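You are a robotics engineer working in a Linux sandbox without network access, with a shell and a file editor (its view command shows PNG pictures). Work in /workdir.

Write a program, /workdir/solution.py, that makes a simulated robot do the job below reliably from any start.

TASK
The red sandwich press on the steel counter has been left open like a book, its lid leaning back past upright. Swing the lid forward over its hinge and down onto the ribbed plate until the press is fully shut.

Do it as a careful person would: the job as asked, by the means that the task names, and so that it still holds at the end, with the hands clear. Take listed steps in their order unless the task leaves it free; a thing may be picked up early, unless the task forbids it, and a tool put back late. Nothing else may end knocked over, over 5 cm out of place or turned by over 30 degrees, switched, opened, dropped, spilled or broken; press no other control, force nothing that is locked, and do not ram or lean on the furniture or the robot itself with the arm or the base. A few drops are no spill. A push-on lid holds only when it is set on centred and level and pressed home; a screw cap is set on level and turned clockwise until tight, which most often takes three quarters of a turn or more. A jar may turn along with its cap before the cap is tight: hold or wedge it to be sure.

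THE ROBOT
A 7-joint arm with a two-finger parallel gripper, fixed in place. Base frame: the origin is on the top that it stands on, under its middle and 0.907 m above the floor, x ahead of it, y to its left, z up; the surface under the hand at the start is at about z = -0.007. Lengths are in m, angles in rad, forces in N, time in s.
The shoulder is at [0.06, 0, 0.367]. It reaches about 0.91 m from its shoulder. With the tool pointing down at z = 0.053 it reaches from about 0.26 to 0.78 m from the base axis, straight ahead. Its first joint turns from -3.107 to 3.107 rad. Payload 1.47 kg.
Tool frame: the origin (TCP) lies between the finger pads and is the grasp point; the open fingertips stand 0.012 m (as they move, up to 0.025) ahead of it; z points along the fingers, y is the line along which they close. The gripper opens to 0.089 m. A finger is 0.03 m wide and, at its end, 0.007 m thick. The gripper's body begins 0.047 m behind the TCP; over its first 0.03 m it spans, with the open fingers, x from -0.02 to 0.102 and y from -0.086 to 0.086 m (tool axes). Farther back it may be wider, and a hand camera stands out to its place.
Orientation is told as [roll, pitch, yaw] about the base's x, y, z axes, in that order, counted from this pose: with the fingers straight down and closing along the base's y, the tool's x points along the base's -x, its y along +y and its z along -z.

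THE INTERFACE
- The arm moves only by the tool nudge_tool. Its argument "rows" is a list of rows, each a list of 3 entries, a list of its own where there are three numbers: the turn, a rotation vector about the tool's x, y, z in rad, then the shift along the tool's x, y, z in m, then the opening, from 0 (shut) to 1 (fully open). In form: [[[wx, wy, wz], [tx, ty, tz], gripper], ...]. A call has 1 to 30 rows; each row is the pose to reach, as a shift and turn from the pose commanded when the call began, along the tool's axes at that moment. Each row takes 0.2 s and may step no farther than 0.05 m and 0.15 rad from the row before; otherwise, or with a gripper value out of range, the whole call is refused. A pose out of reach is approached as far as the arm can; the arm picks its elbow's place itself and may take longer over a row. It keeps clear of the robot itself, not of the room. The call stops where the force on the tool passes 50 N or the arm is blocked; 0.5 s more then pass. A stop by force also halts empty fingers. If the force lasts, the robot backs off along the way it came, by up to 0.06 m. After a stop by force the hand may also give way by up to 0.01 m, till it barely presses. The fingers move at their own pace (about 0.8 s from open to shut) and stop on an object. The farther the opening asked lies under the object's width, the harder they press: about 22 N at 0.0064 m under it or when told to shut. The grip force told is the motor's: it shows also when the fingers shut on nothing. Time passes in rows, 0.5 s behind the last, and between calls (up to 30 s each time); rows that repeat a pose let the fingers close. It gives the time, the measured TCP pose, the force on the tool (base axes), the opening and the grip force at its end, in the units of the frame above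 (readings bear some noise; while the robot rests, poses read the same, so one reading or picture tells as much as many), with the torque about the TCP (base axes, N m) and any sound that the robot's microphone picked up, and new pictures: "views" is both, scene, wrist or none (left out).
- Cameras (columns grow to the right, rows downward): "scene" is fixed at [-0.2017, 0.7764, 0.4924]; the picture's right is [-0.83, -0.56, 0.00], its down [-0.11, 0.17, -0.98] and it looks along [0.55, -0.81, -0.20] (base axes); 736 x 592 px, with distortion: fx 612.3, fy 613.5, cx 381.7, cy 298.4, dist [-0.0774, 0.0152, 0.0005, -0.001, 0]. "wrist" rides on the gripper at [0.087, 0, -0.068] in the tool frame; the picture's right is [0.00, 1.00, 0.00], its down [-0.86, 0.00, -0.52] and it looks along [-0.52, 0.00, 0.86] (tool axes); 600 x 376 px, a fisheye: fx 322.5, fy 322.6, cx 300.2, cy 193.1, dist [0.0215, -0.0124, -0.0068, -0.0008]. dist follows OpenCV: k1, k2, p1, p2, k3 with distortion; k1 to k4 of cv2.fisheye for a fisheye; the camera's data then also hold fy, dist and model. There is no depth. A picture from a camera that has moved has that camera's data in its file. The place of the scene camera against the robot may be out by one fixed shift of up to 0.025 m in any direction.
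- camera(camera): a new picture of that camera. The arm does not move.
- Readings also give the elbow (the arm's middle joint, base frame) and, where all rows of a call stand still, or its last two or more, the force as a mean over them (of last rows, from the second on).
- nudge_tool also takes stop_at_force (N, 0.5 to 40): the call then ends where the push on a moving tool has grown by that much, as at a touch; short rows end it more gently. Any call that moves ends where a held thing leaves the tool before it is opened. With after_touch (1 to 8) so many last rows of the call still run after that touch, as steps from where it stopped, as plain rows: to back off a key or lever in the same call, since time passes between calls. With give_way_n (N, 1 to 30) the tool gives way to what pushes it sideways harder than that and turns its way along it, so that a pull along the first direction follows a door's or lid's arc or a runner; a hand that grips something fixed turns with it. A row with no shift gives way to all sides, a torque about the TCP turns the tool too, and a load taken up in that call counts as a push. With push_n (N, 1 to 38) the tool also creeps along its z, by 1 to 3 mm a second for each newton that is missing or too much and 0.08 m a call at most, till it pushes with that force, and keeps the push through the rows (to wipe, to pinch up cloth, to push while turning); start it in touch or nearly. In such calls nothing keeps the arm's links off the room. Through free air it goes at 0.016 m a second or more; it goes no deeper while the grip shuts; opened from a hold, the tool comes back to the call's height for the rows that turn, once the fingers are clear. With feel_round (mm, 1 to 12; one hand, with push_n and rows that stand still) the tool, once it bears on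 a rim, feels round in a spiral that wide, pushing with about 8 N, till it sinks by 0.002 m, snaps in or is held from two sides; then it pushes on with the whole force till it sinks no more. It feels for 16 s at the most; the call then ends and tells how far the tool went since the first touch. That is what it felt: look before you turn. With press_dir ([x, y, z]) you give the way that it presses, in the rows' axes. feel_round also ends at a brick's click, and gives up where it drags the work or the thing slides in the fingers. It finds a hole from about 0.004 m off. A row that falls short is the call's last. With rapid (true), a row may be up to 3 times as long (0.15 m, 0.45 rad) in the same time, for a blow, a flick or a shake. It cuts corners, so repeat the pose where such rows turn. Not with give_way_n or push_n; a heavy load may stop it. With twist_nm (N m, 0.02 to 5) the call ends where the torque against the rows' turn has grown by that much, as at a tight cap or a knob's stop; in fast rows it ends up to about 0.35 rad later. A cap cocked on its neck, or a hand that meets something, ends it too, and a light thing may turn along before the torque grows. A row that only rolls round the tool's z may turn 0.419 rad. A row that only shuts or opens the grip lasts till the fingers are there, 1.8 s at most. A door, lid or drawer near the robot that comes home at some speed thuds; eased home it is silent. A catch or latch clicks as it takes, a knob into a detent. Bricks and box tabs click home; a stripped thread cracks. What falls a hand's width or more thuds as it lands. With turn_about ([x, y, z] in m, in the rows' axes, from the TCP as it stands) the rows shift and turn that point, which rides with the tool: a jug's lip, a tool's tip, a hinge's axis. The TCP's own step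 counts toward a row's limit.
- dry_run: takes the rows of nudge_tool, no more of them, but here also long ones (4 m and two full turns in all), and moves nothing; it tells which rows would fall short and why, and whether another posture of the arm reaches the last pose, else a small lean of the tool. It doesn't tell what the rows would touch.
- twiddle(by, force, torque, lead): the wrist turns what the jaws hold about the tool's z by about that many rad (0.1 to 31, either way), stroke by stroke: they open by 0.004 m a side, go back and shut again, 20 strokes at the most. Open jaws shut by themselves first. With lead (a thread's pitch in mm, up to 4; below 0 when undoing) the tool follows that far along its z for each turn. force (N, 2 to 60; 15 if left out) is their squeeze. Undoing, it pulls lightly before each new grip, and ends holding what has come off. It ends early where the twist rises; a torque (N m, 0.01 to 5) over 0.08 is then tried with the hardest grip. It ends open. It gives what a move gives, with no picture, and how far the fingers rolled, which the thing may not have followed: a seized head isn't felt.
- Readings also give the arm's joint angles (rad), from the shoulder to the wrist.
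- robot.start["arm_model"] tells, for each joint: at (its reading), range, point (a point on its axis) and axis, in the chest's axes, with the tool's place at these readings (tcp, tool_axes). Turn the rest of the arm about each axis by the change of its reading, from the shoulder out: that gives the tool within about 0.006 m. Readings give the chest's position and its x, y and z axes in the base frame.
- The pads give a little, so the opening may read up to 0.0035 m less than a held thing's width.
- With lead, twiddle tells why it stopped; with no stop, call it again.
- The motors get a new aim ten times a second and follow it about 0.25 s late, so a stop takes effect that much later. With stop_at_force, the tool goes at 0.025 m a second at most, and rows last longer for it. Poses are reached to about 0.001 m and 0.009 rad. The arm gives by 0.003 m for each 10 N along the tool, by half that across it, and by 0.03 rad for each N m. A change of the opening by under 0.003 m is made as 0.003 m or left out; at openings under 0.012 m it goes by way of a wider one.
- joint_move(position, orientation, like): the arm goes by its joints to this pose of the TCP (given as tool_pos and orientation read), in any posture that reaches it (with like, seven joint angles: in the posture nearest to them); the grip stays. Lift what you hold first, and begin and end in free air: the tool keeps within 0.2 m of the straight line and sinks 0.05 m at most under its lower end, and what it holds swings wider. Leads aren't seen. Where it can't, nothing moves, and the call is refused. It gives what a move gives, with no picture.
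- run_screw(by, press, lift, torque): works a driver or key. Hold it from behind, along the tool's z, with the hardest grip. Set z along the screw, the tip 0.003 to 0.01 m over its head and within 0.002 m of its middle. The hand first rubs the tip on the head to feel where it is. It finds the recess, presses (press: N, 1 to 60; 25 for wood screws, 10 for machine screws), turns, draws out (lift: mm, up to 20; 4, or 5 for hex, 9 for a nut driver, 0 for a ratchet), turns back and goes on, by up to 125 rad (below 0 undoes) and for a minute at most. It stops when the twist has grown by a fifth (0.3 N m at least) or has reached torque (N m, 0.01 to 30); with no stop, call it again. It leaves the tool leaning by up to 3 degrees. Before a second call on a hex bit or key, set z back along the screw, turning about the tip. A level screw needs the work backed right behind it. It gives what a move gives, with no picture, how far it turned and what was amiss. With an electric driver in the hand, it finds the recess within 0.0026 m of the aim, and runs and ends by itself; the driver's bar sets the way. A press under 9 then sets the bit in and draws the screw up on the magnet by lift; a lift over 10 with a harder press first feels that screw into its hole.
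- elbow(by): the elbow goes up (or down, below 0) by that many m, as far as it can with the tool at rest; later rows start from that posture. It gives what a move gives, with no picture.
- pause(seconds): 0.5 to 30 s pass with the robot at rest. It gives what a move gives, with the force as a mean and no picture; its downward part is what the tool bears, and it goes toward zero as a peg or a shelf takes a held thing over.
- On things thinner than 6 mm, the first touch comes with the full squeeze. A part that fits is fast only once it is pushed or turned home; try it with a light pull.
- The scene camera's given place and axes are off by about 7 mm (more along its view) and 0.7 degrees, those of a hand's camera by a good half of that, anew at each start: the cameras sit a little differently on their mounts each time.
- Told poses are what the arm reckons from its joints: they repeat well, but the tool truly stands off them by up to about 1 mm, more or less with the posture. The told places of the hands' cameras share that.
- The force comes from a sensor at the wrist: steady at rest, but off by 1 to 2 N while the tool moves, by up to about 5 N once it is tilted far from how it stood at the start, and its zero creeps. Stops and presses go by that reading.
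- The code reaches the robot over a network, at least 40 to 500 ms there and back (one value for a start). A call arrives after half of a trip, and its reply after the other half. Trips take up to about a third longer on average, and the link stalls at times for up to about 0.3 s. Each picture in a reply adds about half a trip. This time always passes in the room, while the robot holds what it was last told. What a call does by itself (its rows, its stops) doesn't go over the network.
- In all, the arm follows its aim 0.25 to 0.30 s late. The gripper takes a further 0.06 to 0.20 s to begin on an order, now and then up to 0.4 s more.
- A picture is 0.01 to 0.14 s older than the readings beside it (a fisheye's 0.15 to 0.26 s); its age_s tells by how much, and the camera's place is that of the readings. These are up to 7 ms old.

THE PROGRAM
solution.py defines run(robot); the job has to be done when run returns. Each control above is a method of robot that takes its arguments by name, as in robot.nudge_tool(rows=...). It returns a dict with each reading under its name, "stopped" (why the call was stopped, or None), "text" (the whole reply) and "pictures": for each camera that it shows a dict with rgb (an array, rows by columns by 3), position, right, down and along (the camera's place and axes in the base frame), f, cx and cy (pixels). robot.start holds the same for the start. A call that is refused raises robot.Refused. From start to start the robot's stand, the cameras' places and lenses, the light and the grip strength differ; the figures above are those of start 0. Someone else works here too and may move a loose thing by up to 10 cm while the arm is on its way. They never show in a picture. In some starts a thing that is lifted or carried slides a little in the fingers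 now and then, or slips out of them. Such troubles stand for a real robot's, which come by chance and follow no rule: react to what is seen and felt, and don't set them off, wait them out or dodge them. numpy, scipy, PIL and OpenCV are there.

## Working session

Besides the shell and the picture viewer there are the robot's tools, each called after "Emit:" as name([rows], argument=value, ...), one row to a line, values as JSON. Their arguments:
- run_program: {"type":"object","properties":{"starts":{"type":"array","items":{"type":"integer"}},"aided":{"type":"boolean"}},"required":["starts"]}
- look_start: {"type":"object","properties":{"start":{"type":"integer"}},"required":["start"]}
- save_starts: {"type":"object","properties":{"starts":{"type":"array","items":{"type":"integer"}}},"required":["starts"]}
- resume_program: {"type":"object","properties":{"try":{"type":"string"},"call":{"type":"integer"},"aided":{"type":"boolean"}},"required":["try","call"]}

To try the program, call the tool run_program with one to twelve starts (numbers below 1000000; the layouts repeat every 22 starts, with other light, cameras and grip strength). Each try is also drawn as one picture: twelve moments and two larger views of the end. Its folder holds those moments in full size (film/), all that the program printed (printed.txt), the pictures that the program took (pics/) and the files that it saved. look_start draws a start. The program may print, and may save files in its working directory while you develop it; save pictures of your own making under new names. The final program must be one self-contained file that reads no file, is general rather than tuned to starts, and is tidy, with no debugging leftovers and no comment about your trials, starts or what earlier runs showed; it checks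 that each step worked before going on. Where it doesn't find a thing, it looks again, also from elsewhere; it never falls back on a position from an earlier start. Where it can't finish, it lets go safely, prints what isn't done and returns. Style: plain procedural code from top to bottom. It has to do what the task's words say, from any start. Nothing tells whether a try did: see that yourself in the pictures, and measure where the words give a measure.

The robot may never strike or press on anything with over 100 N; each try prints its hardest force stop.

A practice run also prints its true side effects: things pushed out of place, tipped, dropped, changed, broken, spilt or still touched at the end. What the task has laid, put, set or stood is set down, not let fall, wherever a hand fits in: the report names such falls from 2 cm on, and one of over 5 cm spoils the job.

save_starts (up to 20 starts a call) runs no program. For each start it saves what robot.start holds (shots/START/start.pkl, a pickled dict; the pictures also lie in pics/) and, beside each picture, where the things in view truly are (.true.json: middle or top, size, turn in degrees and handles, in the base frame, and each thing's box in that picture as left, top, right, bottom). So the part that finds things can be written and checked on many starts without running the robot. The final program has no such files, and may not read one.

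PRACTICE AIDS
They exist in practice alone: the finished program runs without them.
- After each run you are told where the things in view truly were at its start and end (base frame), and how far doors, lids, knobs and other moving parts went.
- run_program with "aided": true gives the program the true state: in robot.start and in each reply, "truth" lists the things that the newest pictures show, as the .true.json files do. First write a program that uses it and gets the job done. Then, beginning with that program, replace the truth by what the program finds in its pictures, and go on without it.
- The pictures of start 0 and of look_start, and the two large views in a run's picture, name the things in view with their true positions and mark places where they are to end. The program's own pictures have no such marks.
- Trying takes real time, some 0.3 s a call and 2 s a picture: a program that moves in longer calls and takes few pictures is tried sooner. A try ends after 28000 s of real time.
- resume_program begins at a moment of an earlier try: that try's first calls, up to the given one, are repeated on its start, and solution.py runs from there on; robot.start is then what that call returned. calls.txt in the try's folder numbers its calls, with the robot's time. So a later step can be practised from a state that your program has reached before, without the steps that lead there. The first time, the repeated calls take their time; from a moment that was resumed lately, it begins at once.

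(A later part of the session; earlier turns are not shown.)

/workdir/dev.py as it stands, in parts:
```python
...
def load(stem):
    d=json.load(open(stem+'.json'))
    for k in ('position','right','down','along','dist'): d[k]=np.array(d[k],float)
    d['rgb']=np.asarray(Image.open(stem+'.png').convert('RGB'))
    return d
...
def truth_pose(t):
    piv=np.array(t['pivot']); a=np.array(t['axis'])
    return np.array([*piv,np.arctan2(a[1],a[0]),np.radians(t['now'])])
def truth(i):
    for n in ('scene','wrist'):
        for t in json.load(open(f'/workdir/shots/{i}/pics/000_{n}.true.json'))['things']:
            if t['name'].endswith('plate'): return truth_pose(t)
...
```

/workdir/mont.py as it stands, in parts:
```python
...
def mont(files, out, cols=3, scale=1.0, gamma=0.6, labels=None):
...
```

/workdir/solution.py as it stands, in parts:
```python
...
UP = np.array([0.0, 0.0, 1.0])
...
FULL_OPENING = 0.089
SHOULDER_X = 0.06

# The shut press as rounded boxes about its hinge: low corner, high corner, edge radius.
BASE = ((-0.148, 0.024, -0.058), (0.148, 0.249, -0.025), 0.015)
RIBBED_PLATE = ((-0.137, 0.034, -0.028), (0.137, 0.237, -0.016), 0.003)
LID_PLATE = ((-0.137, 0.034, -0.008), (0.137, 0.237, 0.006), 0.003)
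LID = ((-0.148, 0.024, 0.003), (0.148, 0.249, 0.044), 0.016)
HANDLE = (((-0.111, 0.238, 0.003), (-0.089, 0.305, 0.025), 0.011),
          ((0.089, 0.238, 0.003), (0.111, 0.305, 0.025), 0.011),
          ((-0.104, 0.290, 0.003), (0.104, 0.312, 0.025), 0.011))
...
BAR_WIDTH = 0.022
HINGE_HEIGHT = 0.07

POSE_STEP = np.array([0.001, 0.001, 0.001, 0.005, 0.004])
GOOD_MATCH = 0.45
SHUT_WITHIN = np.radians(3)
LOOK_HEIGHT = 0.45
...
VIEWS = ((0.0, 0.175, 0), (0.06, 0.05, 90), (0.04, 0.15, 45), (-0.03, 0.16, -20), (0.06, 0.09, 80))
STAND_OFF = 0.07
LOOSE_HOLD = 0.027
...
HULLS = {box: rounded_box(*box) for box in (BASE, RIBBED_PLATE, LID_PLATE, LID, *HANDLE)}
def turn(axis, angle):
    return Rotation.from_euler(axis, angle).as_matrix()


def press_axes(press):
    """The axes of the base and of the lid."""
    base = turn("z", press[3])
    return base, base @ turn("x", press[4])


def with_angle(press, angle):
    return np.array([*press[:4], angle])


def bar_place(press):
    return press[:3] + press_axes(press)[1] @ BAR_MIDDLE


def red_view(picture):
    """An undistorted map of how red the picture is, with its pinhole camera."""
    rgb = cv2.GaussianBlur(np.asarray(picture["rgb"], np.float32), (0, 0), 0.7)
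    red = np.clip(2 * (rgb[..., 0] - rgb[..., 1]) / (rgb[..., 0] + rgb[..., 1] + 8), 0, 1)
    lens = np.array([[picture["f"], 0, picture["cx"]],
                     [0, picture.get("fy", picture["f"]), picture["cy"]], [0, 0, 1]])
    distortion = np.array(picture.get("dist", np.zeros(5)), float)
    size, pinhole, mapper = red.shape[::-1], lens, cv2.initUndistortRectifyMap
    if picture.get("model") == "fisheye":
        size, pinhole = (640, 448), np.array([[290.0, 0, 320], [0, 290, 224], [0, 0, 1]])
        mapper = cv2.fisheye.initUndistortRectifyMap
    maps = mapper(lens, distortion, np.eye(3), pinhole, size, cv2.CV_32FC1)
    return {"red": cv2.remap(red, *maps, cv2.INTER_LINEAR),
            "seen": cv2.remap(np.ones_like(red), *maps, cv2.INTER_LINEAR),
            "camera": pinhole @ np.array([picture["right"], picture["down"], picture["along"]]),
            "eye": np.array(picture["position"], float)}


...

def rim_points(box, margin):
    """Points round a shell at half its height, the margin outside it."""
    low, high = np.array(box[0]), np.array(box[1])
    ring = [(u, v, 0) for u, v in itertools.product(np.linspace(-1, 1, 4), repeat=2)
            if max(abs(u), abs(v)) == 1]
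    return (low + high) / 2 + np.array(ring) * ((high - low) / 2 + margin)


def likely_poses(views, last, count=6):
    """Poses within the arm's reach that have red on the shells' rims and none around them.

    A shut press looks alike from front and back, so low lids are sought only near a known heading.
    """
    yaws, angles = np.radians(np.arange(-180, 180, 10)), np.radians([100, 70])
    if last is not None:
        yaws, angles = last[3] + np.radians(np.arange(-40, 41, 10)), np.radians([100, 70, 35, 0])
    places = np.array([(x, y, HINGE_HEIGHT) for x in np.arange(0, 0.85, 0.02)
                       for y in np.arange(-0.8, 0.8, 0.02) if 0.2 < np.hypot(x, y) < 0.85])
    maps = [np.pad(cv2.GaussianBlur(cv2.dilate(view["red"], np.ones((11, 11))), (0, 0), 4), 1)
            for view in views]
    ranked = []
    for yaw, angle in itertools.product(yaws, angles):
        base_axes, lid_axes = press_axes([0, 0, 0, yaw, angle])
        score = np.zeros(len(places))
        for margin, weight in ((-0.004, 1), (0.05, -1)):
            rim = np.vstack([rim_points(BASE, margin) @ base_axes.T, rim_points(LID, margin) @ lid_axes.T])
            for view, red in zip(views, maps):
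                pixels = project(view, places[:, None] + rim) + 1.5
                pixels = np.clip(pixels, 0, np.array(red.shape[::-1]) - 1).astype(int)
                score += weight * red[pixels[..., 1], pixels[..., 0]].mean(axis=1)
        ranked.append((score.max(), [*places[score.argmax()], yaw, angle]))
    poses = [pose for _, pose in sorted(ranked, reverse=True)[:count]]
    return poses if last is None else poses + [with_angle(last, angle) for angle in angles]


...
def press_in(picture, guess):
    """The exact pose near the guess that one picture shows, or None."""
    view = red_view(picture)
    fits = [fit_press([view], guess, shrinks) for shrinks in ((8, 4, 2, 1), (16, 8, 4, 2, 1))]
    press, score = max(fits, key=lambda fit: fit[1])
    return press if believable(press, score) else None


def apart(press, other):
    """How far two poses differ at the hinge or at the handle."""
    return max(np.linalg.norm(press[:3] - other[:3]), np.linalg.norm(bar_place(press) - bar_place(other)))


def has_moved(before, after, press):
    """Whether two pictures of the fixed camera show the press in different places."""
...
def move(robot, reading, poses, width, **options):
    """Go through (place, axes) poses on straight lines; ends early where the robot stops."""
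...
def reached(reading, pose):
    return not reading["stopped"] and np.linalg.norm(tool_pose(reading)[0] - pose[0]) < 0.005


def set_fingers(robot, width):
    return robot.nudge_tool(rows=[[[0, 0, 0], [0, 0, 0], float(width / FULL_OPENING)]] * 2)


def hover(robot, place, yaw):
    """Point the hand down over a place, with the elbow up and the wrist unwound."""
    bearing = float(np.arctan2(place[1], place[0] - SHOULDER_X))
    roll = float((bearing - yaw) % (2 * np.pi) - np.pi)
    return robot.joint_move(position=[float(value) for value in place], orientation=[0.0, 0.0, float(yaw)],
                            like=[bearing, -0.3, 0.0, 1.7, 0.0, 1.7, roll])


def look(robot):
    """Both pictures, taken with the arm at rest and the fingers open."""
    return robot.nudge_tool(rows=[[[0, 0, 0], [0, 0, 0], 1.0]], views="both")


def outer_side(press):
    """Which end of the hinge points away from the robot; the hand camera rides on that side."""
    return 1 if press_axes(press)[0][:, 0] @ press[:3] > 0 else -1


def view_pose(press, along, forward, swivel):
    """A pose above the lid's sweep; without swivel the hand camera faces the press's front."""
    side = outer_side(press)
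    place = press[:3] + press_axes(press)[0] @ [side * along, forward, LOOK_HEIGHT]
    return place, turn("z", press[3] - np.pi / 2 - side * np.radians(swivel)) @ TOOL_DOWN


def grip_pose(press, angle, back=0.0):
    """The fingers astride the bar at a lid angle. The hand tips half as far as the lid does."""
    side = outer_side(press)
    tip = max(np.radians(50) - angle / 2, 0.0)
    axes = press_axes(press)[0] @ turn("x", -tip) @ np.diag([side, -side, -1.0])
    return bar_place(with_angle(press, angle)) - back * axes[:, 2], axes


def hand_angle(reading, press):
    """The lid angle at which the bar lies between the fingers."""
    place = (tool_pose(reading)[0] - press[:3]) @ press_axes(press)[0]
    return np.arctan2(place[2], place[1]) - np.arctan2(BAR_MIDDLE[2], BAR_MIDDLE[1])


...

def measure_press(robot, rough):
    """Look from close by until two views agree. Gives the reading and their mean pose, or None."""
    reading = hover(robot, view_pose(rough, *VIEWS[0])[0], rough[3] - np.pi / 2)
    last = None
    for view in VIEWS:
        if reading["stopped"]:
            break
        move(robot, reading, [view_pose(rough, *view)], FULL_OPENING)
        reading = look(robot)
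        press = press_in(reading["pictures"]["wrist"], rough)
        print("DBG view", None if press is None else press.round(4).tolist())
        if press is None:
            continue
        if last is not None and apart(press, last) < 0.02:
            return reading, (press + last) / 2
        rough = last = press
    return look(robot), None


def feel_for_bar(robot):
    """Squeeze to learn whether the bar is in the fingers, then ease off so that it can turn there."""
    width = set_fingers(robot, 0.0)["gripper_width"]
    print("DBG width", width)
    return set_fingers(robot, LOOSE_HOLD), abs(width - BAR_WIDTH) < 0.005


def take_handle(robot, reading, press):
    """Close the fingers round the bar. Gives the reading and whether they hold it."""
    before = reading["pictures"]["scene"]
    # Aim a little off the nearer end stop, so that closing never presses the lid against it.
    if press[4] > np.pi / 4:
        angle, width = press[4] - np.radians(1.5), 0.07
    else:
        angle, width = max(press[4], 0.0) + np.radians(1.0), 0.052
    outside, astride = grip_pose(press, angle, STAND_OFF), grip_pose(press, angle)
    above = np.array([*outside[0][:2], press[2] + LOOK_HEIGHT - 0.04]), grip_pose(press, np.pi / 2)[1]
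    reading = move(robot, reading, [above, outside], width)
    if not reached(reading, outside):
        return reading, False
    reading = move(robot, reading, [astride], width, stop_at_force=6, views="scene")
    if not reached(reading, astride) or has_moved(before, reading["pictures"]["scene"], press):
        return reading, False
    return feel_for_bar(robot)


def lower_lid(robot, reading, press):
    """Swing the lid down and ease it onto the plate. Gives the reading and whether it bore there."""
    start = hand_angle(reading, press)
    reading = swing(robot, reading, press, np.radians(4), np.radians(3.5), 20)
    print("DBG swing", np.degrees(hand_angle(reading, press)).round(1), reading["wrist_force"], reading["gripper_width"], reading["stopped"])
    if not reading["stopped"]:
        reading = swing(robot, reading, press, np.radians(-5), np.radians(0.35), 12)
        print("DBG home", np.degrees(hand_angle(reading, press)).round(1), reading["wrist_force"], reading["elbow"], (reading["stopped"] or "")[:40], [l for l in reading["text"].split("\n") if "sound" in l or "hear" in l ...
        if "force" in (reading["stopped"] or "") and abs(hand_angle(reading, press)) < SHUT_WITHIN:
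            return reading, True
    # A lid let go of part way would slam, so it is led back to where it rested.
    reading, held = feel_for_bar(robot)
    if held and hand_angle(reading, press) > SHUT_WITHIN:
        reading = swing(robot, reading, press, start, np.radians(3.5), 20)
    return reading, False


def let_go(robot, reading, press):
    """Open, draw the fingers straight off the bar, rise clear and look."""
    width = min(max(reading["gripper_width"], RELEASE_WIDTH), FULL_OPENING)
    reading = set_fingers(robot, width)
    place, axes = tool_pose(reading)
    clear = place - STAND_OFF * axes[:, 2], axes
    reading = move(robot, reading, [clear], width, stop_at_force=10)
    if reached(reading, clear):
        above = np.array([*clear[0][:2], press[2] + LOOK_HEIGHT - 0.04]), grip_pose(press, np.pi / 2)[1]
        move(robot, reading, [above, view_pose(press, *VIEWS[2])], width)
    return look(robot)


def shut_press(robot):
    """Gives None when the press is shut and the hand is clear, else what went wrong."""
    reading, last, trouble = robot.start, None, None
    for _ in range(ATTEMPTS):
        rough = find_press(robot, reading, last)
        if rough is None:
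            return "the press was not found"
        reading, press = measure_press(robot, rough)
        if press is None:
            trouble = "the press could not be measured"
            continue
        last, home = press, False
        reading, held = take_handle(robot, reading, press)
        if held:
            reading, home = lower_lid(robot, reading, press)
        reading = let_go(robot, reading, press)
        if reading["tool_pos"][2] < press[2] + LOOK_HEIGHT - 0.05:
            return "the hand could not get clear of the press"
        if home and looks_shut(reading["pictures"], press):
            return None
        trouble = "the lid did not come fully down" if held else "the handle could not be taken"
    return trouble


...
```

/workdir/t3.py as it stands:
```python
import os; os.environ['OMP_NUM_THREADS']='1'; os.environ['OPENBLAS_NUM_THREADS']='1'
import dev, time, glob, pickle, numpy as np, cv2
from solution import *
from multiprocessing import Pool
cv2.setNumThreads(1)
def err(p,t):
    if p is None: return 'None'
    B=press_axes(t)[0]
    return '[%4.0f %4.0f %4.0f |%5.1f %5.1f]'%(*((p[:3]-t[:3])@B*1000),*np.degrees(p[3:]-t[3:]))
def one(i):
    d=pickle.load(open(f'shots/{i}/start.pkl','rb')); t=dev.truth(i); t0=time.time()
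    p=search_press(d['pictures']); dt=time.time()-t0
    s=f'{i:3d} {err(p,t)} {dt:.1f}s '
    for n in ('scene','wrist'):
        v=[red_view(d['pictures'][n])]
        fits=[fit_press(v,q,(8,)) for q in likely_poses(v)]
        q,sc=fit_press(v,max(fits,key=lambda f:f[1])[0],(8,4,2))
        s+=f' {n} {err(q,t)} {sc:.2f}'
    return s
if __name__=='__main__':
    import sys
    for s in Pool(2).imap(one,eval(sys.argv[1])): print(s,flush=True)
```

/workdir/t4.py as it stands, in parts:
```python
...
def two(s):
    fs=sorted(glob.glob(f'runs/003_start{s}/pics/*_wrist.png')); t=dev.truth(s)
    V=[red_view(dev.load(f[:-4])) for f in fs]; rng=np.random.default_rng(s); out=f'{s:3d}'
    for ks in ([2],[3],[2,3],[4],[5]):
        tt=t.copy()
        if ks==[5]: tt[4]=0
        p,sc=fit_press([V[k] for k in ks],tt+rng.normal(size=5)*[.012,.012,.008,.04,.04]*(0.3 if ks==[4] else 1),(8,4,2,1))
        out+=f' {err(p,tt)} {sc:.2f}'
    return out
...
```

Emit:
run_program(starts=[4,5,6,7,8,9,10,11,15,17,32,33], aided=true)

```text
start 4: the program ran to its end; ended at 11 s after 5 calls; force stops 0; side effects: none; picture: runs/006_start4/film.png
truly, at the start (base frame, m): sandwich press plate middle [0.558, 0.149, 0.198], turned to 100.0 degrees (shut 0.0, open 100.0)
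truly, at the end (base frame, m): sandwich press plate middle [0.558, 0.149, 0.198], turned to 100.0 degrees (shut 0.0, open 100.0)
truly, parts that move: sandwich press plate turns from 0 (shut) to 100 (open) degrees: 100 at the start, 100 to 100 on the way, 100 at the end

start 5: the program ran to its end; ended at 12 s after 5 calls; force stops 0; side effects: none; picture: runs/006_start5/film.png
truly, at the start (base frame, m): sandwich press plate middle [0.511, 0.119, 0.197], turned to 100.0 degrees (shut 0.0, open 100.0)
truly, at the end (base frame, m): sandwich press plate middle [0.511, 0.119, 0.197], turned to 100.0 degrees (shut 0.0, open 100.0)
truly, parts that move: sandwich press plate turns from 0 (shut) to 100 (open) degrees: 100 at the start, 100 to 100 on the way, 100 at the end

start 6: the program ran to its end; ended at 10 s after 5 calls; force stops 0; side effects: none; picture: runs/006_start6/film.png
truly, at the start (base frame, m): sandwich press plate middle [0.482, 0.081, 0.196], turned to 100.0 degrees (shut 0.0, open 100.0)
truly, at the end (base frame, m): sandwich press plate middle [0.482, 0.081, 0.196], turned to 100.0 degrees (shut 0.0, open 100.0)
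truly, parts that move: sandwich press plate turns from 0 (shut) to 100 (open) degrees: 100 at the start, 100 to 100 on the way, 100 at the end

start 7: the program ran to its end; ended at 14 s after 5 calls; force stops 0; side effects: none; picture: runs/006_start7/film.png
truly, at the start (base frame, m): sandwich press plate middle [0.561, 0.136, 0.205], turned to 100.0 degrees (shut 0.0, open 100.0)
truly, at the end (base frame, m): sandwich press plate middle [0.561, 0.136, 0.205], turned to 100.0 degrees (shut 0.0, open 100.0)
truly, parts that move: sandwich press plate turns from 0 (shut) to 100 (open) degrees: 100 at the start, 100 to 100 on the way, 100 at the end

start 8: the program ran to its end; ended at 11 s after 5 calls; force stops 0; side effects: none; picture: runs/006_start8/film.png
truly, at the start (base frame, m): sandwich press plate middle [0.53, 0.092, 0.204], turned to 100.0 degrees (shut 0.0, open 100.0)
truly, at the end (base frame, m): sandwich press plate middle [0.53, 0.092, 0.204], turned to 100.0 degrees (shut 0.0, open 100.0)
truly, parts that move: sandwich press plate turns from 0 (shut) to 100 (open) degrees: 100 at the start, 100 to 100 on the way, 100 at the end

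start 9: the program ran to its end; ended at 9 s after 5 calls; force stops 0; side effects: none; picture: runs/006_start9/film.png
truly, at the start (base frame, m): sandwich press plate middle [0.513, 0.097, 0.204], turned to 100.0 degrees (shut 0.0, open 100.0)
truly, at the end (base frame, m): sandwich press plate middle [0.513, 0.097, 0.204], turned to 100.0 degrees (shut 0.0, open 100.0)
truly, parts that move: sandwich press plate turns from 0 (shut) to 100 (open) degrees: 100 at the start, 100 to 100 on the way, 100 at the end

start 10: the program ran to its end; ended at 10 s after 5 calls; force stops 0; side effects: none; picture: runs/006_start10/film.png
truly, at the start (base frame, m): sandwich press plate middle [0.542, 0.099, 0.2], turned to 100.0 degrees (shut 0.0, open 100.0)
truly, at the end (base frame, m): sandwich press plate middle [0.542, 0.099, 0.2], turned to 100.0 degrees (shut 0.0, open 100.0)
truly, parts that move: sandwich press plate turns from 0 (shut) to 100 (open) degrees: 100 at the start, 100 to 100 on the way, 100 at the end

start 11: the program ran to its end; ended at 14 s after 5 calls; force stops 0; side effects: none; picture: runs/006_start11/film.png
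truly, at the start (base frame, m): sandwich press plate middle [0.558, 0.098, 0.2], turned to 100.0 degrees (shut 0.0, open 100.0)
truly, at the end (base frame, m): sandwich press plate middle [0.558, 0.098, 0.2], turned to 100.0 degrees (shut 0.0, open 100.0)
truly, parts that move: sandwich press plate turns from 0 (shut) to 100 (open) degrees: 100 at the start, 100 to 100 on the way, 100 at the end

start 15: the program ran to its end; ended at 10 s after 5 calls; force stops 0; side effects: none; picture: runs/006_start15/film.png
truly, at the start (base frame, m): sandwich press plate middle [0.505, 0.095, 0.202], turned to 100.0 degrees (shut 0.0, open 100.0)
truly, at the end (base frame, m): sandwich press plate middle [0.505, 0.095, 0.202], turned to 100.0 degrees (shut 0.0, open 100.0)
truly, parts that move: sandwich press plate turns from 0 (shut) to 100 (open) degrees: 100 at the start, 100 to 100 on the way, 100 at the end

start 17: the program ran to its end; ended at 11 s after 5 calls; force stops 0; side effects: none; picture: runs/006_start17/film.png
truly, at the start (base frame, m): sandwich press plate middle [0.539, 0.132, 0.203], turned to 100.0 degrees (shut 0.0, open 100.0)
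truly, at the end (base frame, m): sandwich press plate middle [0.539, 0.132, 0.203], turned to 100.0 degrees (shut 0.0, open 100.0)
truly, parts that move: sandwich press plate turns from 0 (shut) to 100 (open) degrees: 100 at the start, 100 to 100 on the way, 100 at the end

start 32: the program ran to its end; ended at 11 s after 5 calls; force stops 0; side effects: none; picture: runs/006_start32/film.png
truly, at the start (base frame, m): sandwich press plate middle [0.542, 0.099, 0.203], turned to 100.0 degrees (shut 0.0, open 100.0)
truly, at the end (base frame, m): sandwich press plate middle [0.542, 0.099, 0.203], turned to 100.0 degrees (shut 0.0, open 100.0)
truly, parts that move: sandwich press plate turns from 0 (shut) to 100 (open) degrees: 100 at the start, 100 to 100 on the way, 100 at the end

start 33: the program ran to its end; ended at 10 s after 5 calls; force stops 0; side effects: none; picture: runs/006_start33/film.png
truly, at the start (base frame, m): sandwich press plate middle [0.558, 0.098, 0.202], turned to 100.0 degrees (shut 0.0, open 100.0)
truly, at the end (base frame, m): sandwich press plate middle [0.558, 0.098, 0.202], turned to 100.0 degrees (shut 0.0, open 100.0)
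truly, parts that move: sandwich press plate turns from 0 (shut) to 100 (open) degrees: 100 at the start, 100 to 100 on the way, 100 at the end
```

```bash
cd /workdir && cp sol_v1.py solution.py; ls runs/005_start20 runs/005_start20/pics | tr '\n' ' '; python3 -c "
import glob; from mont import mont
fs=[sorted(glob.glob(d+'/pics/*_wrist.png'))[1] for d in sorted(glob.glob('runs/00[56]_*'))]
mont(fs,'v.png',6,0.5,labels=[f.split('/')[1] for f in fs])"
```

```text
runs/005_start20: calls.txt film film.png pics printed.txt solution.py truth.json  runs/005_start20/pics: 000_scene.json 000_scene.png 000_wrist.json 000_wrist.png 002_wrist.json 002_wrist.png 003_wrist.json 003_wrist.png 005_wrist.json 005_wrist.png 006_wrist.json 006_wrist.png 
```

View /workdir/v.png

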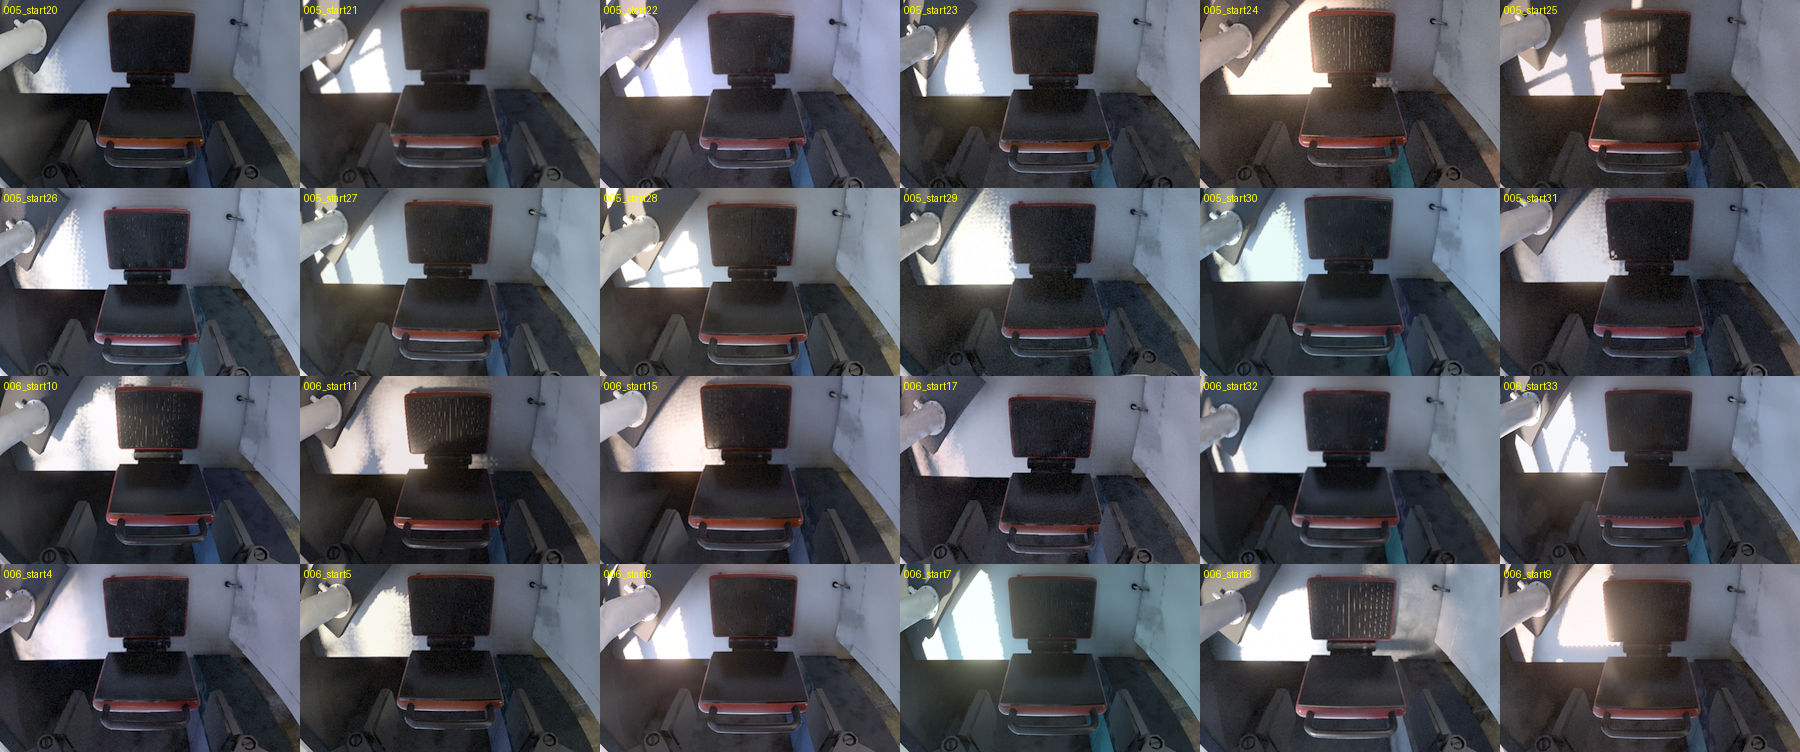

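```bash
cd /workdir && python3 - <<'EOF'
s=open('sol_v1.py').read()
a=s.index('def red_view'); b=s.index('def rim_points')
s=s[:a]+'''def make_view(picture):
    """An undistorted image of the picture's redness and brightness, with its pinhole camera."""
    rgb = cv2.GaussianBlur(np.asarray(picture["rgb"], np.float32), (0, 0), 0.7) + 4
    red, green = rgb[..., 0], rgb[..., 1] * np.median(rgb[..., 0] / rgb[..., 1])
    image = np.dstack([np.clip(2 * (red - green) / (red + green), LOW, 1), np.log(rgb.mean(axis=2) + LOFF)])
    lens = np.array([[picture["f"], 0, picture["cx"]],
                     [0, picture.get("fy", picture["f"]), picture["cy"]], [0, 0, 1]])
    distortion = np.array(picture.get("dist", np.zeros(5)), float)
    size, pinhole, mapper = red.shape[::-1], lens, cv2.initUndistortRectifyMap
    if picture.get("model") == "fisheye":
        size, pinhole = (640, 448), np.array([[290.0, 0, 320], [0, 290, 224], [0, 0, 1]])
        mapper = cv2.fisheye.initUndistortRectifyMap
    maps = mapper(lens, distortion, np.eye(3), pinhole, size, cv2.CV_32FC1)
    return {"image": cv2.remap(image, *maps, cv2.INTER_LINEAR, borderMode=cv2.BORDER_REPLICATE),
            "covered": cv2.remap(np.ones_like(red), *maps, cv2.INTER_LINEAR),
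            "camera": pinhole @ np.array([picture["right"], picture["down"], picture["along"]]),
            "eye": np.array(picture["position"], float)}


def project(view, points):
    rays = (points - view["eye"]) @ view["camera"].T
    return rays[..., :2] / np.maximum(rays[..., 2:], 0.02)


def shrunk(image, shrink):
    return cv2.resize(image, None, fx=1 / shrink, fy=1 / shrink, interpolation=cv2.INTER_AREA)


def draw_press(view, press, shrink):
    """The image that a press at this pose would give; its parts are painted from far to near."""
    base_axes, lid_axes = press_axes(press)
    eye = (view["eye"] - press[:3]) @ lid_axes
    lid = (LID_PLATE, LID) if eye[2] > LID[0][2] else (LID, LID_PLATE)
    lid = lid + HANDLE if eye[1] > LID[1][1] else HANDLE + lid
    height, width = np.round(np.array(view["covered"].shape) / shrink).astype(int)
    canvas = np.zeros((3 * height, 3 * width, 2), np.uint8)
    for axes, boxes in ((base_axes, (BASE, RIBBED_PLATE)), (lid_axes, lid)):
        for box in boxes:
            pixels = (project(view, press[:3] + HULLS[box] @ axes.T) + 0.5) * 3 / shrink - 0.5
            outline = cv2.convexHull((16 * pixels).astype(np.int32))
            cv2.fillConvexPoly(canvas, outline, (255 * (box in (BASE, LID)), 255), cv2.LINE_8, 4)
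    return shrunk(canvas, 3).astype(np.float32) / 255


def features(image, covered):
    """Local red contrast and edge directions: what stays the same under glare and colour cast."""
    smooth = cv2.GaussianBlur(image, (0, 0), SM)
    across, down = (cv2.Sobel(smooth, -1, *order, scale=1 / 8) for order in ((1, 0), (0, 1)))
    xx, yy, xy = (m[..., 0] + m[..., 1] for m in (across * across, down * down, across * down))
    strength = np.sqrt(xx + yy) + 1e-6
    weight = EW / (strength * (strength + EPS))
    red = smooth[..., 0] - cv2.blur(image[..., 0], (13, 13))
    return (np.array([red, (xx - yy) * weight, 2 * xy * weight]) * covered).ravel()


def fit_press(views, press, shrinks):
    """Refine a pose by Gauss-Newton steps, coarse to fine. Gives the pose and how well it matches."""
    press = np.array(press, float)
    for shrink in shrinks:
        steps = POSE_STEP * shrink
        masks = [shrunk(view["covered"], shrink) for view in views]
        targets = [features(shrunk(view["image"], shrink), mask) for view, mask in zip(views, masks)]
        for _ in range(10):
            normal, pull, matches = np.zeros((5, 5)), np.zeros(5), []
            for view, mask, seen in zip(views, masks, targets):
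                drawn, *nudged = (features(draw_press(view, press + step, shrink), mask)
                                  for step in (0, *np.diag(steps), *np.diag(-steps)))
                power = drawn @ drawn + 1
                gain = max(drawn @ seen / power, 0.05)
                slopes = gain / 2 * (np.array(nudged[:5]) - nudged[5:])
                slopes -= np.outer(slopes @ drawn, drawn) / power
                normal += slopes @ slopes.T
                pull += slopes @ (seen - gain * drawn)
                near = seen[np.abs(drawn) > 1e-3]
                matches.append(drawn @ seen / np.sqrt(power * (near @ near + 0.02 * power)))
            change = np.linalg.solve(normal + (DAMP * np.trace(normal) + 1e-9) * np.eye(5), pull)
            press += steps * change / max(1, np.abs(change).max() / 3)
            if np.abs(change).max() < 0.15:
                break
    return press, np.mean(matches)


'''+s[b:]
s=s.replace('red_view(','make_view(').replace('cv2.dilate(view["red"]','cv2.dilate(view["image"][..., 0] * view["covered"]')
s=s.replace('POSE_STEP = ','LOW, LOFF, SM, EW, EPS, DAMP = 0.0, 6, 0.8, 1.0, 0.1, 1e-3\nPOSE_STEP = ',1)
s=s.replace('(-0.111, 0.238, 0.003)','(-0.111, 0.245, 0.003)').replace('(0.089, 0.238, 0.003)','(0.089, 0.245, 0.003)')
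open('solution.py','w').write(s)
EOF
cat > t5.py <<'EOF'
import os; os.environ['OMP_NUM_THREADS']='1'; os.environ['OPENBLAS_NUM_THREADS']='1'
import dev, time, glob, json, numpy as np, cv2, sys
import solution as S
from multiprocessing import Pool
cv2.setNumThreads(1); np.set_printoptions(precision=1,suppress=True,linewidth=200)
def one(a):
    d,par=a
    for k,v in par.items(): setattr(S,k,v)
    t=dev.truth_pose(json.load(open(d+'/truth.json'))); rng=np.random.default_rng(int(d.split('start')[1])); out=[]
    B,L=S.press_axes(t)
    for f in sorted(glob.glob(d+'/pics/*_wrist.png'))[1:]:
        p,sc=S.fit_press([S.make_view(dev.load(f[:-4]))],t+rng.normal(size=5)*[.012,.012,.01,.03,.06],par.get('sh',(8,4,2,1)))
        out.append([*((p[:3]-t[:3])@B*1000),*np.degrees(p[3:]-t[3:]),*((S.bar_place(p)-S.bar_place(t))@L*1000)[1:],sc*100])
    return out
if __name__=='__main__':
    ds=sorted(glob.glob('runs/00[56]_*'))
    for par in eval(sys.argv[1]):
        t0=time.time()
        with Pool(2) as P: E=np.array(P.map(one,[(d,par) for d in ds]))
        print(par,'%.0fs'%(time.time()-t0))
        if len(sys.argv)>2:
            for k in range(4): print('  view',k,'mean',E[:,k].mean(0),'sd',E[:,k].std(0),'max',np.abs(E[:,k,:7]).max(0),'min',E[:,k,7].min().round())
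            M=(E[:,0]+E[:,2])/2; print('  avg 0,2: sd',M.std(0),'max',np.abs(M[:,:7]).max(0))
        else:
            F=E.reshape(-1,8); print('  mean',F.mean(0),'sd',F.std(0),'max',np.abs(F[:,:7]).max(0),'min',F[:,7].min().round())
EOF
python3 t5.py "[dict(EW=0),dict(EW=.5),dict(EW=1),dict(EW=2),dict(EW=1,EPS=.05),dict(EW=1,LOW=-.3)]"
```

```text
{'EW': 0} 36s
  mean [ 0.5 -0.5 -2.2 -0.2  0.6 -2.8  4.1 71. ] sd [ 4.5  3.9  7.3  2.2  3.3  8.  16.   8.3] max [ 25.1   8.7  41.1  20.7  31.7  45.5 154. ] min 6.0
{'EW': 0.5} 28s
  mean [ 0.1 -0.8 -0.4  0.  -0.2 -0.2 -0.1 68.9] sd [3.8 3.7 5.7 0.4 0.4 5.5 4.  3.4] max [ 9.7  9.  13.   1.2  1.  13.4 10.9] min 59.0
{'EW': 1} 30s
  mean [ 0.2 -1.   0.3  0.1 -0.3  0.6 -0.8 70. ] sd [3.8 3.7 5.7 0.4 0.4 5.5 4.1 3.3] max [ 9.8  9.  14.   1.2  1.5 14.5 13.4] min 60.0
{'EW': 2} 29s
  mean [ 0.2 -1.2  0.6  0.1 -0.4  0.9 -1.  70.4] sd [3.8 3.7 5.8 0.4 0.4 5.6 4.5 3.5] max [ 9.8  9.1 14.1  1.3  1.6 14.7 13.8] min 60.0
{'EW': 1, 'EPS': 0.05} 34s
  mean [ 0.2 -1.   0.1  0.1 -0.3  0.3 -0.8 70. ] sd [3.8 3.7 5.8 0.4 0.4 5.6 4.5 3.6] max [ 9.8  9.2 13.8  1.2  1.5 14.3 13.4] min 60.0
{'EW': 1, 'LOW': -0.3} 30s
  mean [ 0.3 -1.1  0.5  0.1 -0.4  0.7 -1.1 70.6] sd [3.8 3.7 5.7 0.4 0.4 5.5 4.4 3.3] max [ 9.7  9.2 14.1  1.3  1.6 14.6 13.7] min 60.0
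```

```bash
cd /workdir && cat > t6.py <<'EOF'
from t5 import *
if __name__=='__main__':
    ds=sorted(glob.glob('runs/00[56]_*'))
    with Pool(2) as P: E=np.array(P.map(one,[(d,dict(EW=.6)) for d in ds]))
    print('z err per start mean',E[:,:,2].mean(1)); print('z spread within start',E[:,:,2].std(1).mean().round(2), np.ptp(E[:,:,2],axis=1).max())
    p1=E[:,0,0]+1j*E[:,0,1]
    for k in (2,3):
        p2=E[:,k,0]+1j*E[:,k,1]; u1,u2=1,-1j
        for n,p in (('avg',(p1+p2)/2),('solve',(p1*u2-p2*u1)/(u2-u1))):
            print(k,n,np.array([p.real.mean(),p.imag.mean()]),np.array([p.real.std(),p.imag.std()]),np.abs(p).max().round(1))
        print('apart max',np.abs(p1-p2).max())
    for k in range(4): print(k,E[:,k].mean(0),E[:,k].std(0))
EOF
python3 t6.py
```

```text
z err per start mean [ -6.2  -4.3   2.6   7.9  -3.4   7.8   1.9   5.1   1.3 -10.9  -0.    4.5   1.2   3.6  12.7  -2.2  -0.5 -11.4  -1.1  -7.   -6.   -1.2   0.5   0.5]
z spread within start 0.66 3.6120755385478653
2 avg [-0.1 -0.9] [2.7 2.7] 6.9
2 solve [-0.1 -2.1] [0.9 0.9] 4.1
apart max 13.190305492747314
3 avg [-0.1 -1.1] [2.7 2.8] 7.3
3 solve [-0.3 -2.3] [0.8 0.9] 4.3
apart max 12.056806633180154
0 [-1.3 -0.9 -0.4 -0.  -0.5 -0.2 -1.9 73. ] [3.1 4.3 5.7 0.4 0.3 5.4 4.7 2.5]
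1 [-0.4 -0.5  0.5 -0.1 -0.3  0.6 -0.9 67.7] [3.6 3.7 5.5 0.4 0.3 5.3 4.  2.6]
2 [ 1.1 -0.8 -0.4  0.2 -0.1 -0.2  0.6 69.4] [3.9 3.4 5.6 0.4 0.3 5.6 2.9 1.8]
3 [ 1.1 -1.3 -0.4  0.1 -0.  -0.2  1.2 66.8] [3.9 3.3 5.9 0.4 0.3 5.8 3.8 2.5]
```

```bash
cd /workdir && python3 - <<'EOF'
s=open('solution.py').read()
def rep(a,b):
    global s
    assert a in s, a
    s=s.replace(a,b)
rep('LOW, LOFF, SM, EW, EPS, DAMP = 0.0, 6, 0.8, 1.0, 0.1, 1e-3\n','')
rep(', LOW, 1)',', 0, 1)'); rep('+ LOFF','+ 6'); rep('(0, 0), SM)','(0, 0), 0.8)'); rep('EW / ','0.6 / '); rep('+ EPS','+ 0.1'); rep('DAMP *','1e-3 *')
rep('0.148, 0.024,','0.148, 0.022,'); rep('0.148, 0.249,','0.148, 0.247,'); rep('0.137, 0.034,','0.137, 0.032,'); rep('0.137, 0.237,','0.137, 0.235,'); rep(', 0.245, 0.003)',', 0.243, 0.003)')
rep('SHOULDER_X = 0.06\n','SHUT_FINGERTIPS = 0.025\nSHOULDER_X = 0.06\n')
a=s.index('VIEWS = '); b=s.index('STAND_OFF = ')
s=s[:a]+'VIEWS = ((0.0, 0.175, 0), (0.06, 0.05, 90), (-0.02, 0.15, -10), (0.07, 0.11, 90))\n'+s[b:]
rep('view_pose(press, *VIEWS[2])','view_pose(press, *VIEWS[-1])')
a=s.index('def measure_press'); b=s.index('def feel_for_bar')
s=s[:a]+'''def measure_press(robot, rough):
    """Look from close by until two views in a row agree. Gives the reading and the pose, or None."""
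    reading = hover(robot, view_pose(rough, *VIEWS[0])[0], rough[3] - np.pi / 2)
    last, last_heading = None, None
    for view in VIEWS:
        if not reading["stopped"]:
            reading = move(robot, reading, [view_pose(rough, *view)], FULL_OPENING)
        if reading["stopped"]:
            return look(robot), None
        reading = look(robot)
        press = press_in(reading["pictures"]["wrist"], rough)
        heading = np.exp(1j * reading["orientation"][2])
        print("DBG view", None if press is None else press.round(4).tolist())
        if press is not None and last is not None and apart(press, last) < 0.022:
            # The camera's mounting error turns with the hand, so two headings cancel it sideways.
            place = (complex(*last[:2]) * heading - complex(*press[:2]) * last_heading) / (heading - last_heading)
            return reading, np.array([place.real, place.imag, *(press[2:] + last[2:]) / 2])
        last, last_heading = press, heading
        rough = rough if press is None else press
    return reading, None


def touch_bar(robot, reading, press):
    """Touch the raised bar lightly from above. Gives the reading and the hinge's height, or None."""
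    axes = grip_pose(press, np.pi)[1]
    expected = bar_place(press) + (BAR_WIDTH / 2 + SHUT_FINGERTIPS) * UP
    over = expected + 0.024 * UP, axes
    reading = move(robot, reading, [(expected + 0.08 * UP, axes), over], 0.0)
    if not reached(reading, over):
        return reading, None
    descent = [(over[0] - 0.0016 * row * UP, axes) for row in range(1, 31)]
    reading = move(robot, reading, descent, 0.0, stop_at_force=3)
    height = press[2] + reading["tool_pos"][2] - expected[2] if touched(reading) else None
    print("DBG touch", height, reading["wrist_force"], press.round(4).tolist())
    return move(robot, reading, [(expected + 0.035 * UP, axes)], 0.0), height


'''+s[b:]
rep('''def set_fingers''','''def touched(reading):
    return "force" in (reading["stopped"] or "")


def set_fingers''')
rep('if "force" in (reading["stopped"] or "") and','if touched(reading) and')
rep('def take_handle(robot, reading, press):','def take_handle(robot, reading, press, scene_before):')
rep('''    before = reading["pictures"]["scene"]\n''','')
rep('has_moved(before, reading','has_moved(scene_before, reading')
rep('''    above = np.array([*outside[0][:2], press[2] + LOOK_HEIGHT - 0.04]), grip_pose(press, np.pi / 2)[1]
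    reading = move(robot, reading, [above, outside], width)
''','''    above = np.array([*outside[0][:2], reading["tool_pos"][2]]), grip_pose(press, np.pi)[1]
    reading = move(robot, set_fingers(robot, width), [above, outside], width)
''')
rep('''grip_pose(press, np.pi / 2)[1]''','grip_pose(press, np.pi)[1]')
rep('grip_pose(press, np.pi)[1]','grip_axes(press)')
a=s.index('def grip_pose'); b=s.index('def hand_angle')
s=s[:a]+'''def grip_axes(press, tip=0.0):
    """Fingers that close across the bar, the hand tipped from upright towards the press's front."""
    side = outer_side(press)
    return press_axes(press)[0] @ turn("x", -tip) @ np.diag([side, -side, -1.0])


def grip_pose(press, angle, back=0.0):
    """The fingers astride the bar at a lid angle. The hand tips half as far as the lid does."""
    axes = grip_axes(press, max(np.radians(50) - angle / 2, 0.0))
    return bar_place(with_angle(press, angle)) - back * axes[:, 2], axes


'''+s[b:]
rep('''        last, home = press, False
        reading, held = take_handle(robot, reading, press)
''','''        scene, held, home = reading["pictures"]["scene"], False, False
        if press[4] > np.radians(85):
            reading, height = touch_bar(robot, reading, press)
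        else:
            height = press[2] if last is None else last[2]
        if height is not None:
            press[2] = height
            last = press
            reading, held = take_handle(robot, reading, press, scene)
''')
open('solution.py','w').write(s)
EOF
sed -i 's/red_view/make_view/' t3.py; python3 t3.py "range(20)"
cat > t7.py <<'EOF'
from t3 import *
import json
def fp(d):
    t=dev.truth_pose(json.load(open(d+'/truth.json'))); rng=np.random.default_rng(int(d.split('start')[1])); out=[]
    for f in sorted(glob.glob(d+'/pics/*_wrist.png'))[1:4:2]+[d+'/pics/000_scene.png']:
        v=make_view(dev.load(f[:-4]))
        for mag in (.04,.1):
            a=rng.uniform(0,6.3); g=t+[mag*np.cos(a),mag*np.sin(a),0,0,0]
            p,sc=max([fit_press([v],g,sh) for sh in ((8,4,2,1),(16,8,4,2,1))],key=lambda f:f[1])
            out.append(('scene' in f,mag,apart(p,t),sc))
    return out
if __name__=='__main__':
    E=np.array(sum(Pool(2).map(fp,sorted(glob.glob('runs/00[56]_*'))),[]))
    for sc in (0,1):
      for m in (.04,.1):
        e=E[(E[:,0]==sc)&(E[:,1]==m)]; ok=e[:,2]<(.05 if sc else .02)
        print(sc,m,'converged',ok.sum(),len(ok),'min true',np.sort(e[ok,3])[:4].round(2),'false',np.sort(e[~ok,3])[::-1][:6].round(2))
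EOF
python3 t7.py
```

```text
0 0.04 converged 48 48 min true [0.64 0.65 0.66 0.67] false []
0 0.1 converged 30 48 min true [0.66 0.67 0.67 0.67] false [0.66 0.59 0.59 0.59 0.58 0.57]
1 0.04 converged 24 24 min true [0.62 0.67 0.69 0.71] false []
1 0.1 converged 24 24 min true [0.62 0.66 0.69 0.71] false []multiprocessing.pool.RemoteTraceback: 
"""
Traceback (most recent call last):
  File "/workdir/t3.py", line 12, in one
    p=search_press(d['pictures']); dt=time.time()-t0
TypeError: search_press() missing 1 required positional argument: 'last'
"""

The above exception was the direct cause of the following exception:

Traceback (most recent call last):
  File "/workdir/t3.py", line 22, in <module>
    for s in Pool(2).imap(one,eval(sys.argv[1])): print(s,flush=True)
             ~~~~~~~~~~~~^^^^^^^^^^^^^^^^^^^^^^^
TypeError: search_press() missing 1 required positional argument: 'last'
```

```bash
cd /workdir && python3 - <<'EOF'
s=open('solution.py').read()
def rep(a,b):
    global s
    assert a in s, a
    s=s.replace(a,b)
a=s.index('def fit_press'); b=s.index('def rim_points')
s=s[:a]+'''def fit_press(view, press, shrinks):
    """Refine a pose by Gauss-Newton steps, coarse to fine. Gives the pose and how well it matches."""
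    press = np.array(press, float)
    for shrink in shrinks:
        steps = POSE_STEP * shrink
        covered = shrunk(view["covered"], shrink)
        seen = features(shrunk(view["image"], shrink), covered)
        for _ in range(10):
            drawn, *nudged = (features(draw_press(view, press + step, shrink), covered)
                              for step in (0, *np.diag(steps), *np.diag(-steps)))
            power = drawn @ drawn + 1
            gain = max(drawn @ seen / power, 0.05)
            slopes = gain / 2 * (np.array(nudged[:5]) - nudged[5:])
            slopes -= np.outer(slopes @ drawn, drawn) / power
            normal = slopes @ slopes.T
            damping = (1e-3 * np.trace(normal) + 1e-9) * np.eye(5)
            change = np.linalg.solve(normal + damping, slopes @ (seen - gain * drawn))
            press += steps * change / max(1, np.abs(change).max() / 3)
            if np.abs(change).max() < 0.15:
                break
    near = seen[np.abs(drawn) > 1e-3]
    return press, drawn @ seen / np.sqrt(power * (near @ near + 0.02 * power))


'''+s[b:]
a=s.index('def likely_poses'); b=s.index('def apart')
s=s[:a]+'''def likely_poses(view, guess):
    """Poses within the arm's reach that have red on the shells' rims and none around them.

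    A shut press looks alike from front and back, so low lids are sought only near a guessed heading.
    """
    yaws, angles = np.radians(np.arange(-180, 180, 10)), np.radians([100, 70])
    if guess is not None:
        yaws, angles = guess[3] + np.radians(np.arange(-40, 41, 10)), np.radians([100, 70, 35, 0])
    places = np.array([(x, y, HINGE_HEIGHT) for x in np.arange(0, 0.85, 0.02)
                       for y in np.arange(-0.8, 0.8, 0.02) if 0.2 < np.hypot(x, y) < 0.85])
    red = cv2.dilate(view["image"][..., 0] * view["covered"], np.ones((11, 11)))
    red = np.pad(cv2.GaussianBlur(red, (0, 0), 4), 1)
    ranked = []
    for yaw, angle in itertools.product(yaws, angles):
        base_axes, lid_axes = press_axes([0, 0, 0, yaw, angle])
        score = np.zeros(len(places))
        for margin, weight in ((-0.004, 1), (0.05, -1)):
            rim = np.vstack([rim_points(BASE, margin) @ base_axes.T, rim_points(LID, margin) @ lid_axes.T])
            pixels = project(view, places[:, None] + rim) + 1.5
            pixels = np.clip(pixels, 0, np.array(red.shape[::-1]) - 1).astype(int)
            score += weight * red[pixels[..., 1], pixels[..., 0]].mean(axis=1)
        ranked.append((score.max(), [*places[score.argmax()], yaw, angle]))
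    poses = [pose for _, pose in sorted(ranked, reverse=True)]
    return poses[:12] if guess is None else poses[:4] + [guess]


def press_in(picture, guess):
    """The pose of the press that the picture shows, or None. The guess may be None."""
    view = make_view(picture)
    fits = [fit_press(view, pose, (8, 4)) for pose in likely_poses(view, guess)]
    fits.sort(key=lambda fit: -fit[1])
    for rough in [pose for pose, _ in fits if stands_on_counter(pose)][:2]:
        press, score = fit_press(view, rough, (2, 1))
        print("DBG score %.2f" % score, end=" ")
        if score > GOOD_MATCH and stands_on_counter(press):
            return press
    return None


def stands_on_counter(press):
    """Whether a pose is one that the press can have."""
    return abs(press[2] - HINGE_HEIGHT) < 0.06 and np.radians(-8) < press[4] < np.radians(125)


def search_press(pictures, guess):
    """A rough pose from the first camera that makes out the press, or None."""
    for camera in ("scene", "wrist"):
        press = press_in(pictures[camera], guess)
        if press is not None:
            return press
    return None


'''+s[b:]
rep('stands_on_counter','possible')
rep('GOOD_MATCH = 0.45','GOOD_MATCH = 0.5')
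open('solution.py','w').write(s)
EOF
cat > t7.py <<'EOF'
import os; os.environ['OMP_NUM_THREADS']='1'; os.environ['OPENBLAS_NUM_THREADS']='1'
import dev, time, glob, json, numpy as np, cv2, io, contextlib, pickle
from solution import *
from multiprocessing import Pool
cv2.setNumThreads(1)
def job(a):
    tag,f,t,g=a; o=io.StringIO(); t0=time.time()
    with contextlib.redirect_stdout(o): p=press_in(dev.load(f[:-4]),g)
    sc=float(o.getvalue().split()[2]) if o.getvalue() else 0
    return tag,f,(9 if p is None else apart(p,t)),sc,time.time()-t0,(0 if p is None else np.degrees(p[4]-t[4]))
def report(jobs):
    R=Pool(2).map(job,jobs,1)
    for tag in sorted({r[0] for r in R}):
        r=[x for x in R if x[0]==tag]; lim=.065 if 'scene' in tag else .025
        ok=[x for x in r if x[2]<lim]
        print(tag,len(ok),'/',len(r),'low scores',sorted(x[3] for x in ok)[:4],'t %.1f'%np.mean([x[4] for x in r]),'ang %.1f..%.1f'%(min(x[5] for x in ok),max(x[5] for x in ok)),'none',[(x[1].split('/')[1],x[3]) for x in r if x[2]==9],'WRONG',[(x[1],round(x[2],3),x[3]) for x in r if lim<=x[2]<9])
if __name__=='__main__':
    J=[]; rng=np.random.default_rng(0)
    for d in sorted(glob.glob('runs/00[56]_*')):
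        t=dev.truth_pose(json.load(open(d+'/truth.json')))
        for f in sorted(glob.glob(d+'/pics/*_wrist.png'))[1:4:2]:
            a=rng.uniform(0,6.3); J.append(('close 10cm',f,t,t+[.1*np.cos(a),.1*np.sin(a),0,rng.normal()*.2,0]))
        if '005_' in d: J+=[('start '+n,d+f'/pics/000_{n}.png',t,None) for n in ('scene','wrist')]
    for i in range(20): J+=[('start '+n,f'shots/{i}/pics/000_{n}.png',dev.truth(i),None) for n in ('scene','wrist')]
    for d in [f'runs/003_start{s}' for s in (0,1,9,12,13,14,16,18,19)]+glob.glob('runs/004_*'):
        t=with_angle(dev.truth(int(d.split('start')[1])),0)
        J+=[('shut '+n,sorted(glob.glob(d+f'/pics/*_{n}.png'))[-1],t,t) for n in ('scene','wrist')]
    report(J)
EOF
time python3 t7.py
```

```text
close 10cm 38 / 48 low scores [0.65, 0.66, 0.67, 0.67] t 1.3 ang -0.7..1.2 none [('005_start21', 0.49), ('005_start22', 0.34), ('005_start23', 0.32), ('005_start26', 0.24), ('006_start17', 0.34), ('006_start9', 0.34)] WRONG [('runs/005_start28/pics/005_wrist.png', np.float64(0.072), 0.51), ('runs/005_start30/pics/005_wrist.png', np.float64(0.035), 0.5), ('runs/006_start6/pics/005_wrist.png', np.float64(0.062), 0.56), ('runs/006_start7/pics/005_wrist.png', np.float64(0.052), 0.5)]
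shut scene 13 / 13 low scores [0.63, 0.65, 0.66, 0.66] t 1.9 ang -0.6..0.5 none [] WRONG []
shut wrist 13 / 13 low scores [0.7, 0.72, 0.75, 0.75] t 1.3 ang -1.3..0.2 none [] WRONG []
start scene 32 / 32 low scores [0.66, 0.68, 0.69, 0.7] t 3.1 ang -2.3..2.8 none [] WRONG []
start wrist 28 / 32 low scores [0.6, 0.61, 0.61, 0.62] t 2.2 ang -1.0..1.0 none [('9', 0.5)] WRONG [('shots/12/pics/000_wrist.png', np.float64(0.234), 0.51), ('shots/13/pics/000_wrist.png', np.float64(0.213), 0.52), ('shots/19/pics/000_wrist.png', np.float64(0.306), 0.52)]
real	2m18.033s
user	4m23.074s
sys	0m8.414s
```

```bash
cd /workdir && sed -i 's/GOOD_MATCH = 0.5$/GOOD_MATCH = 0.55/' solution.py && for s in 29 7 6 23; do python3 -c "
import json,glob; t=json.load(open(glob.glob('runs/00[56]_start$s/truth.json')[0])); print($s,t['pivot'],t['handles'])"; done
```

```text
29 [0.528, 0.168, 0.07] [[0.575, 0.121, 0.364]]
7 [0.528, 0.168, 0.07] [[0.575, 0.122, 0.364]]
6 [0.45, 0.114, 0.062] [[0.496, 0.066, 0.356]]
23 [0.502, 0.21, 0.062] [[0.552, 0.166, 0.356]]
```

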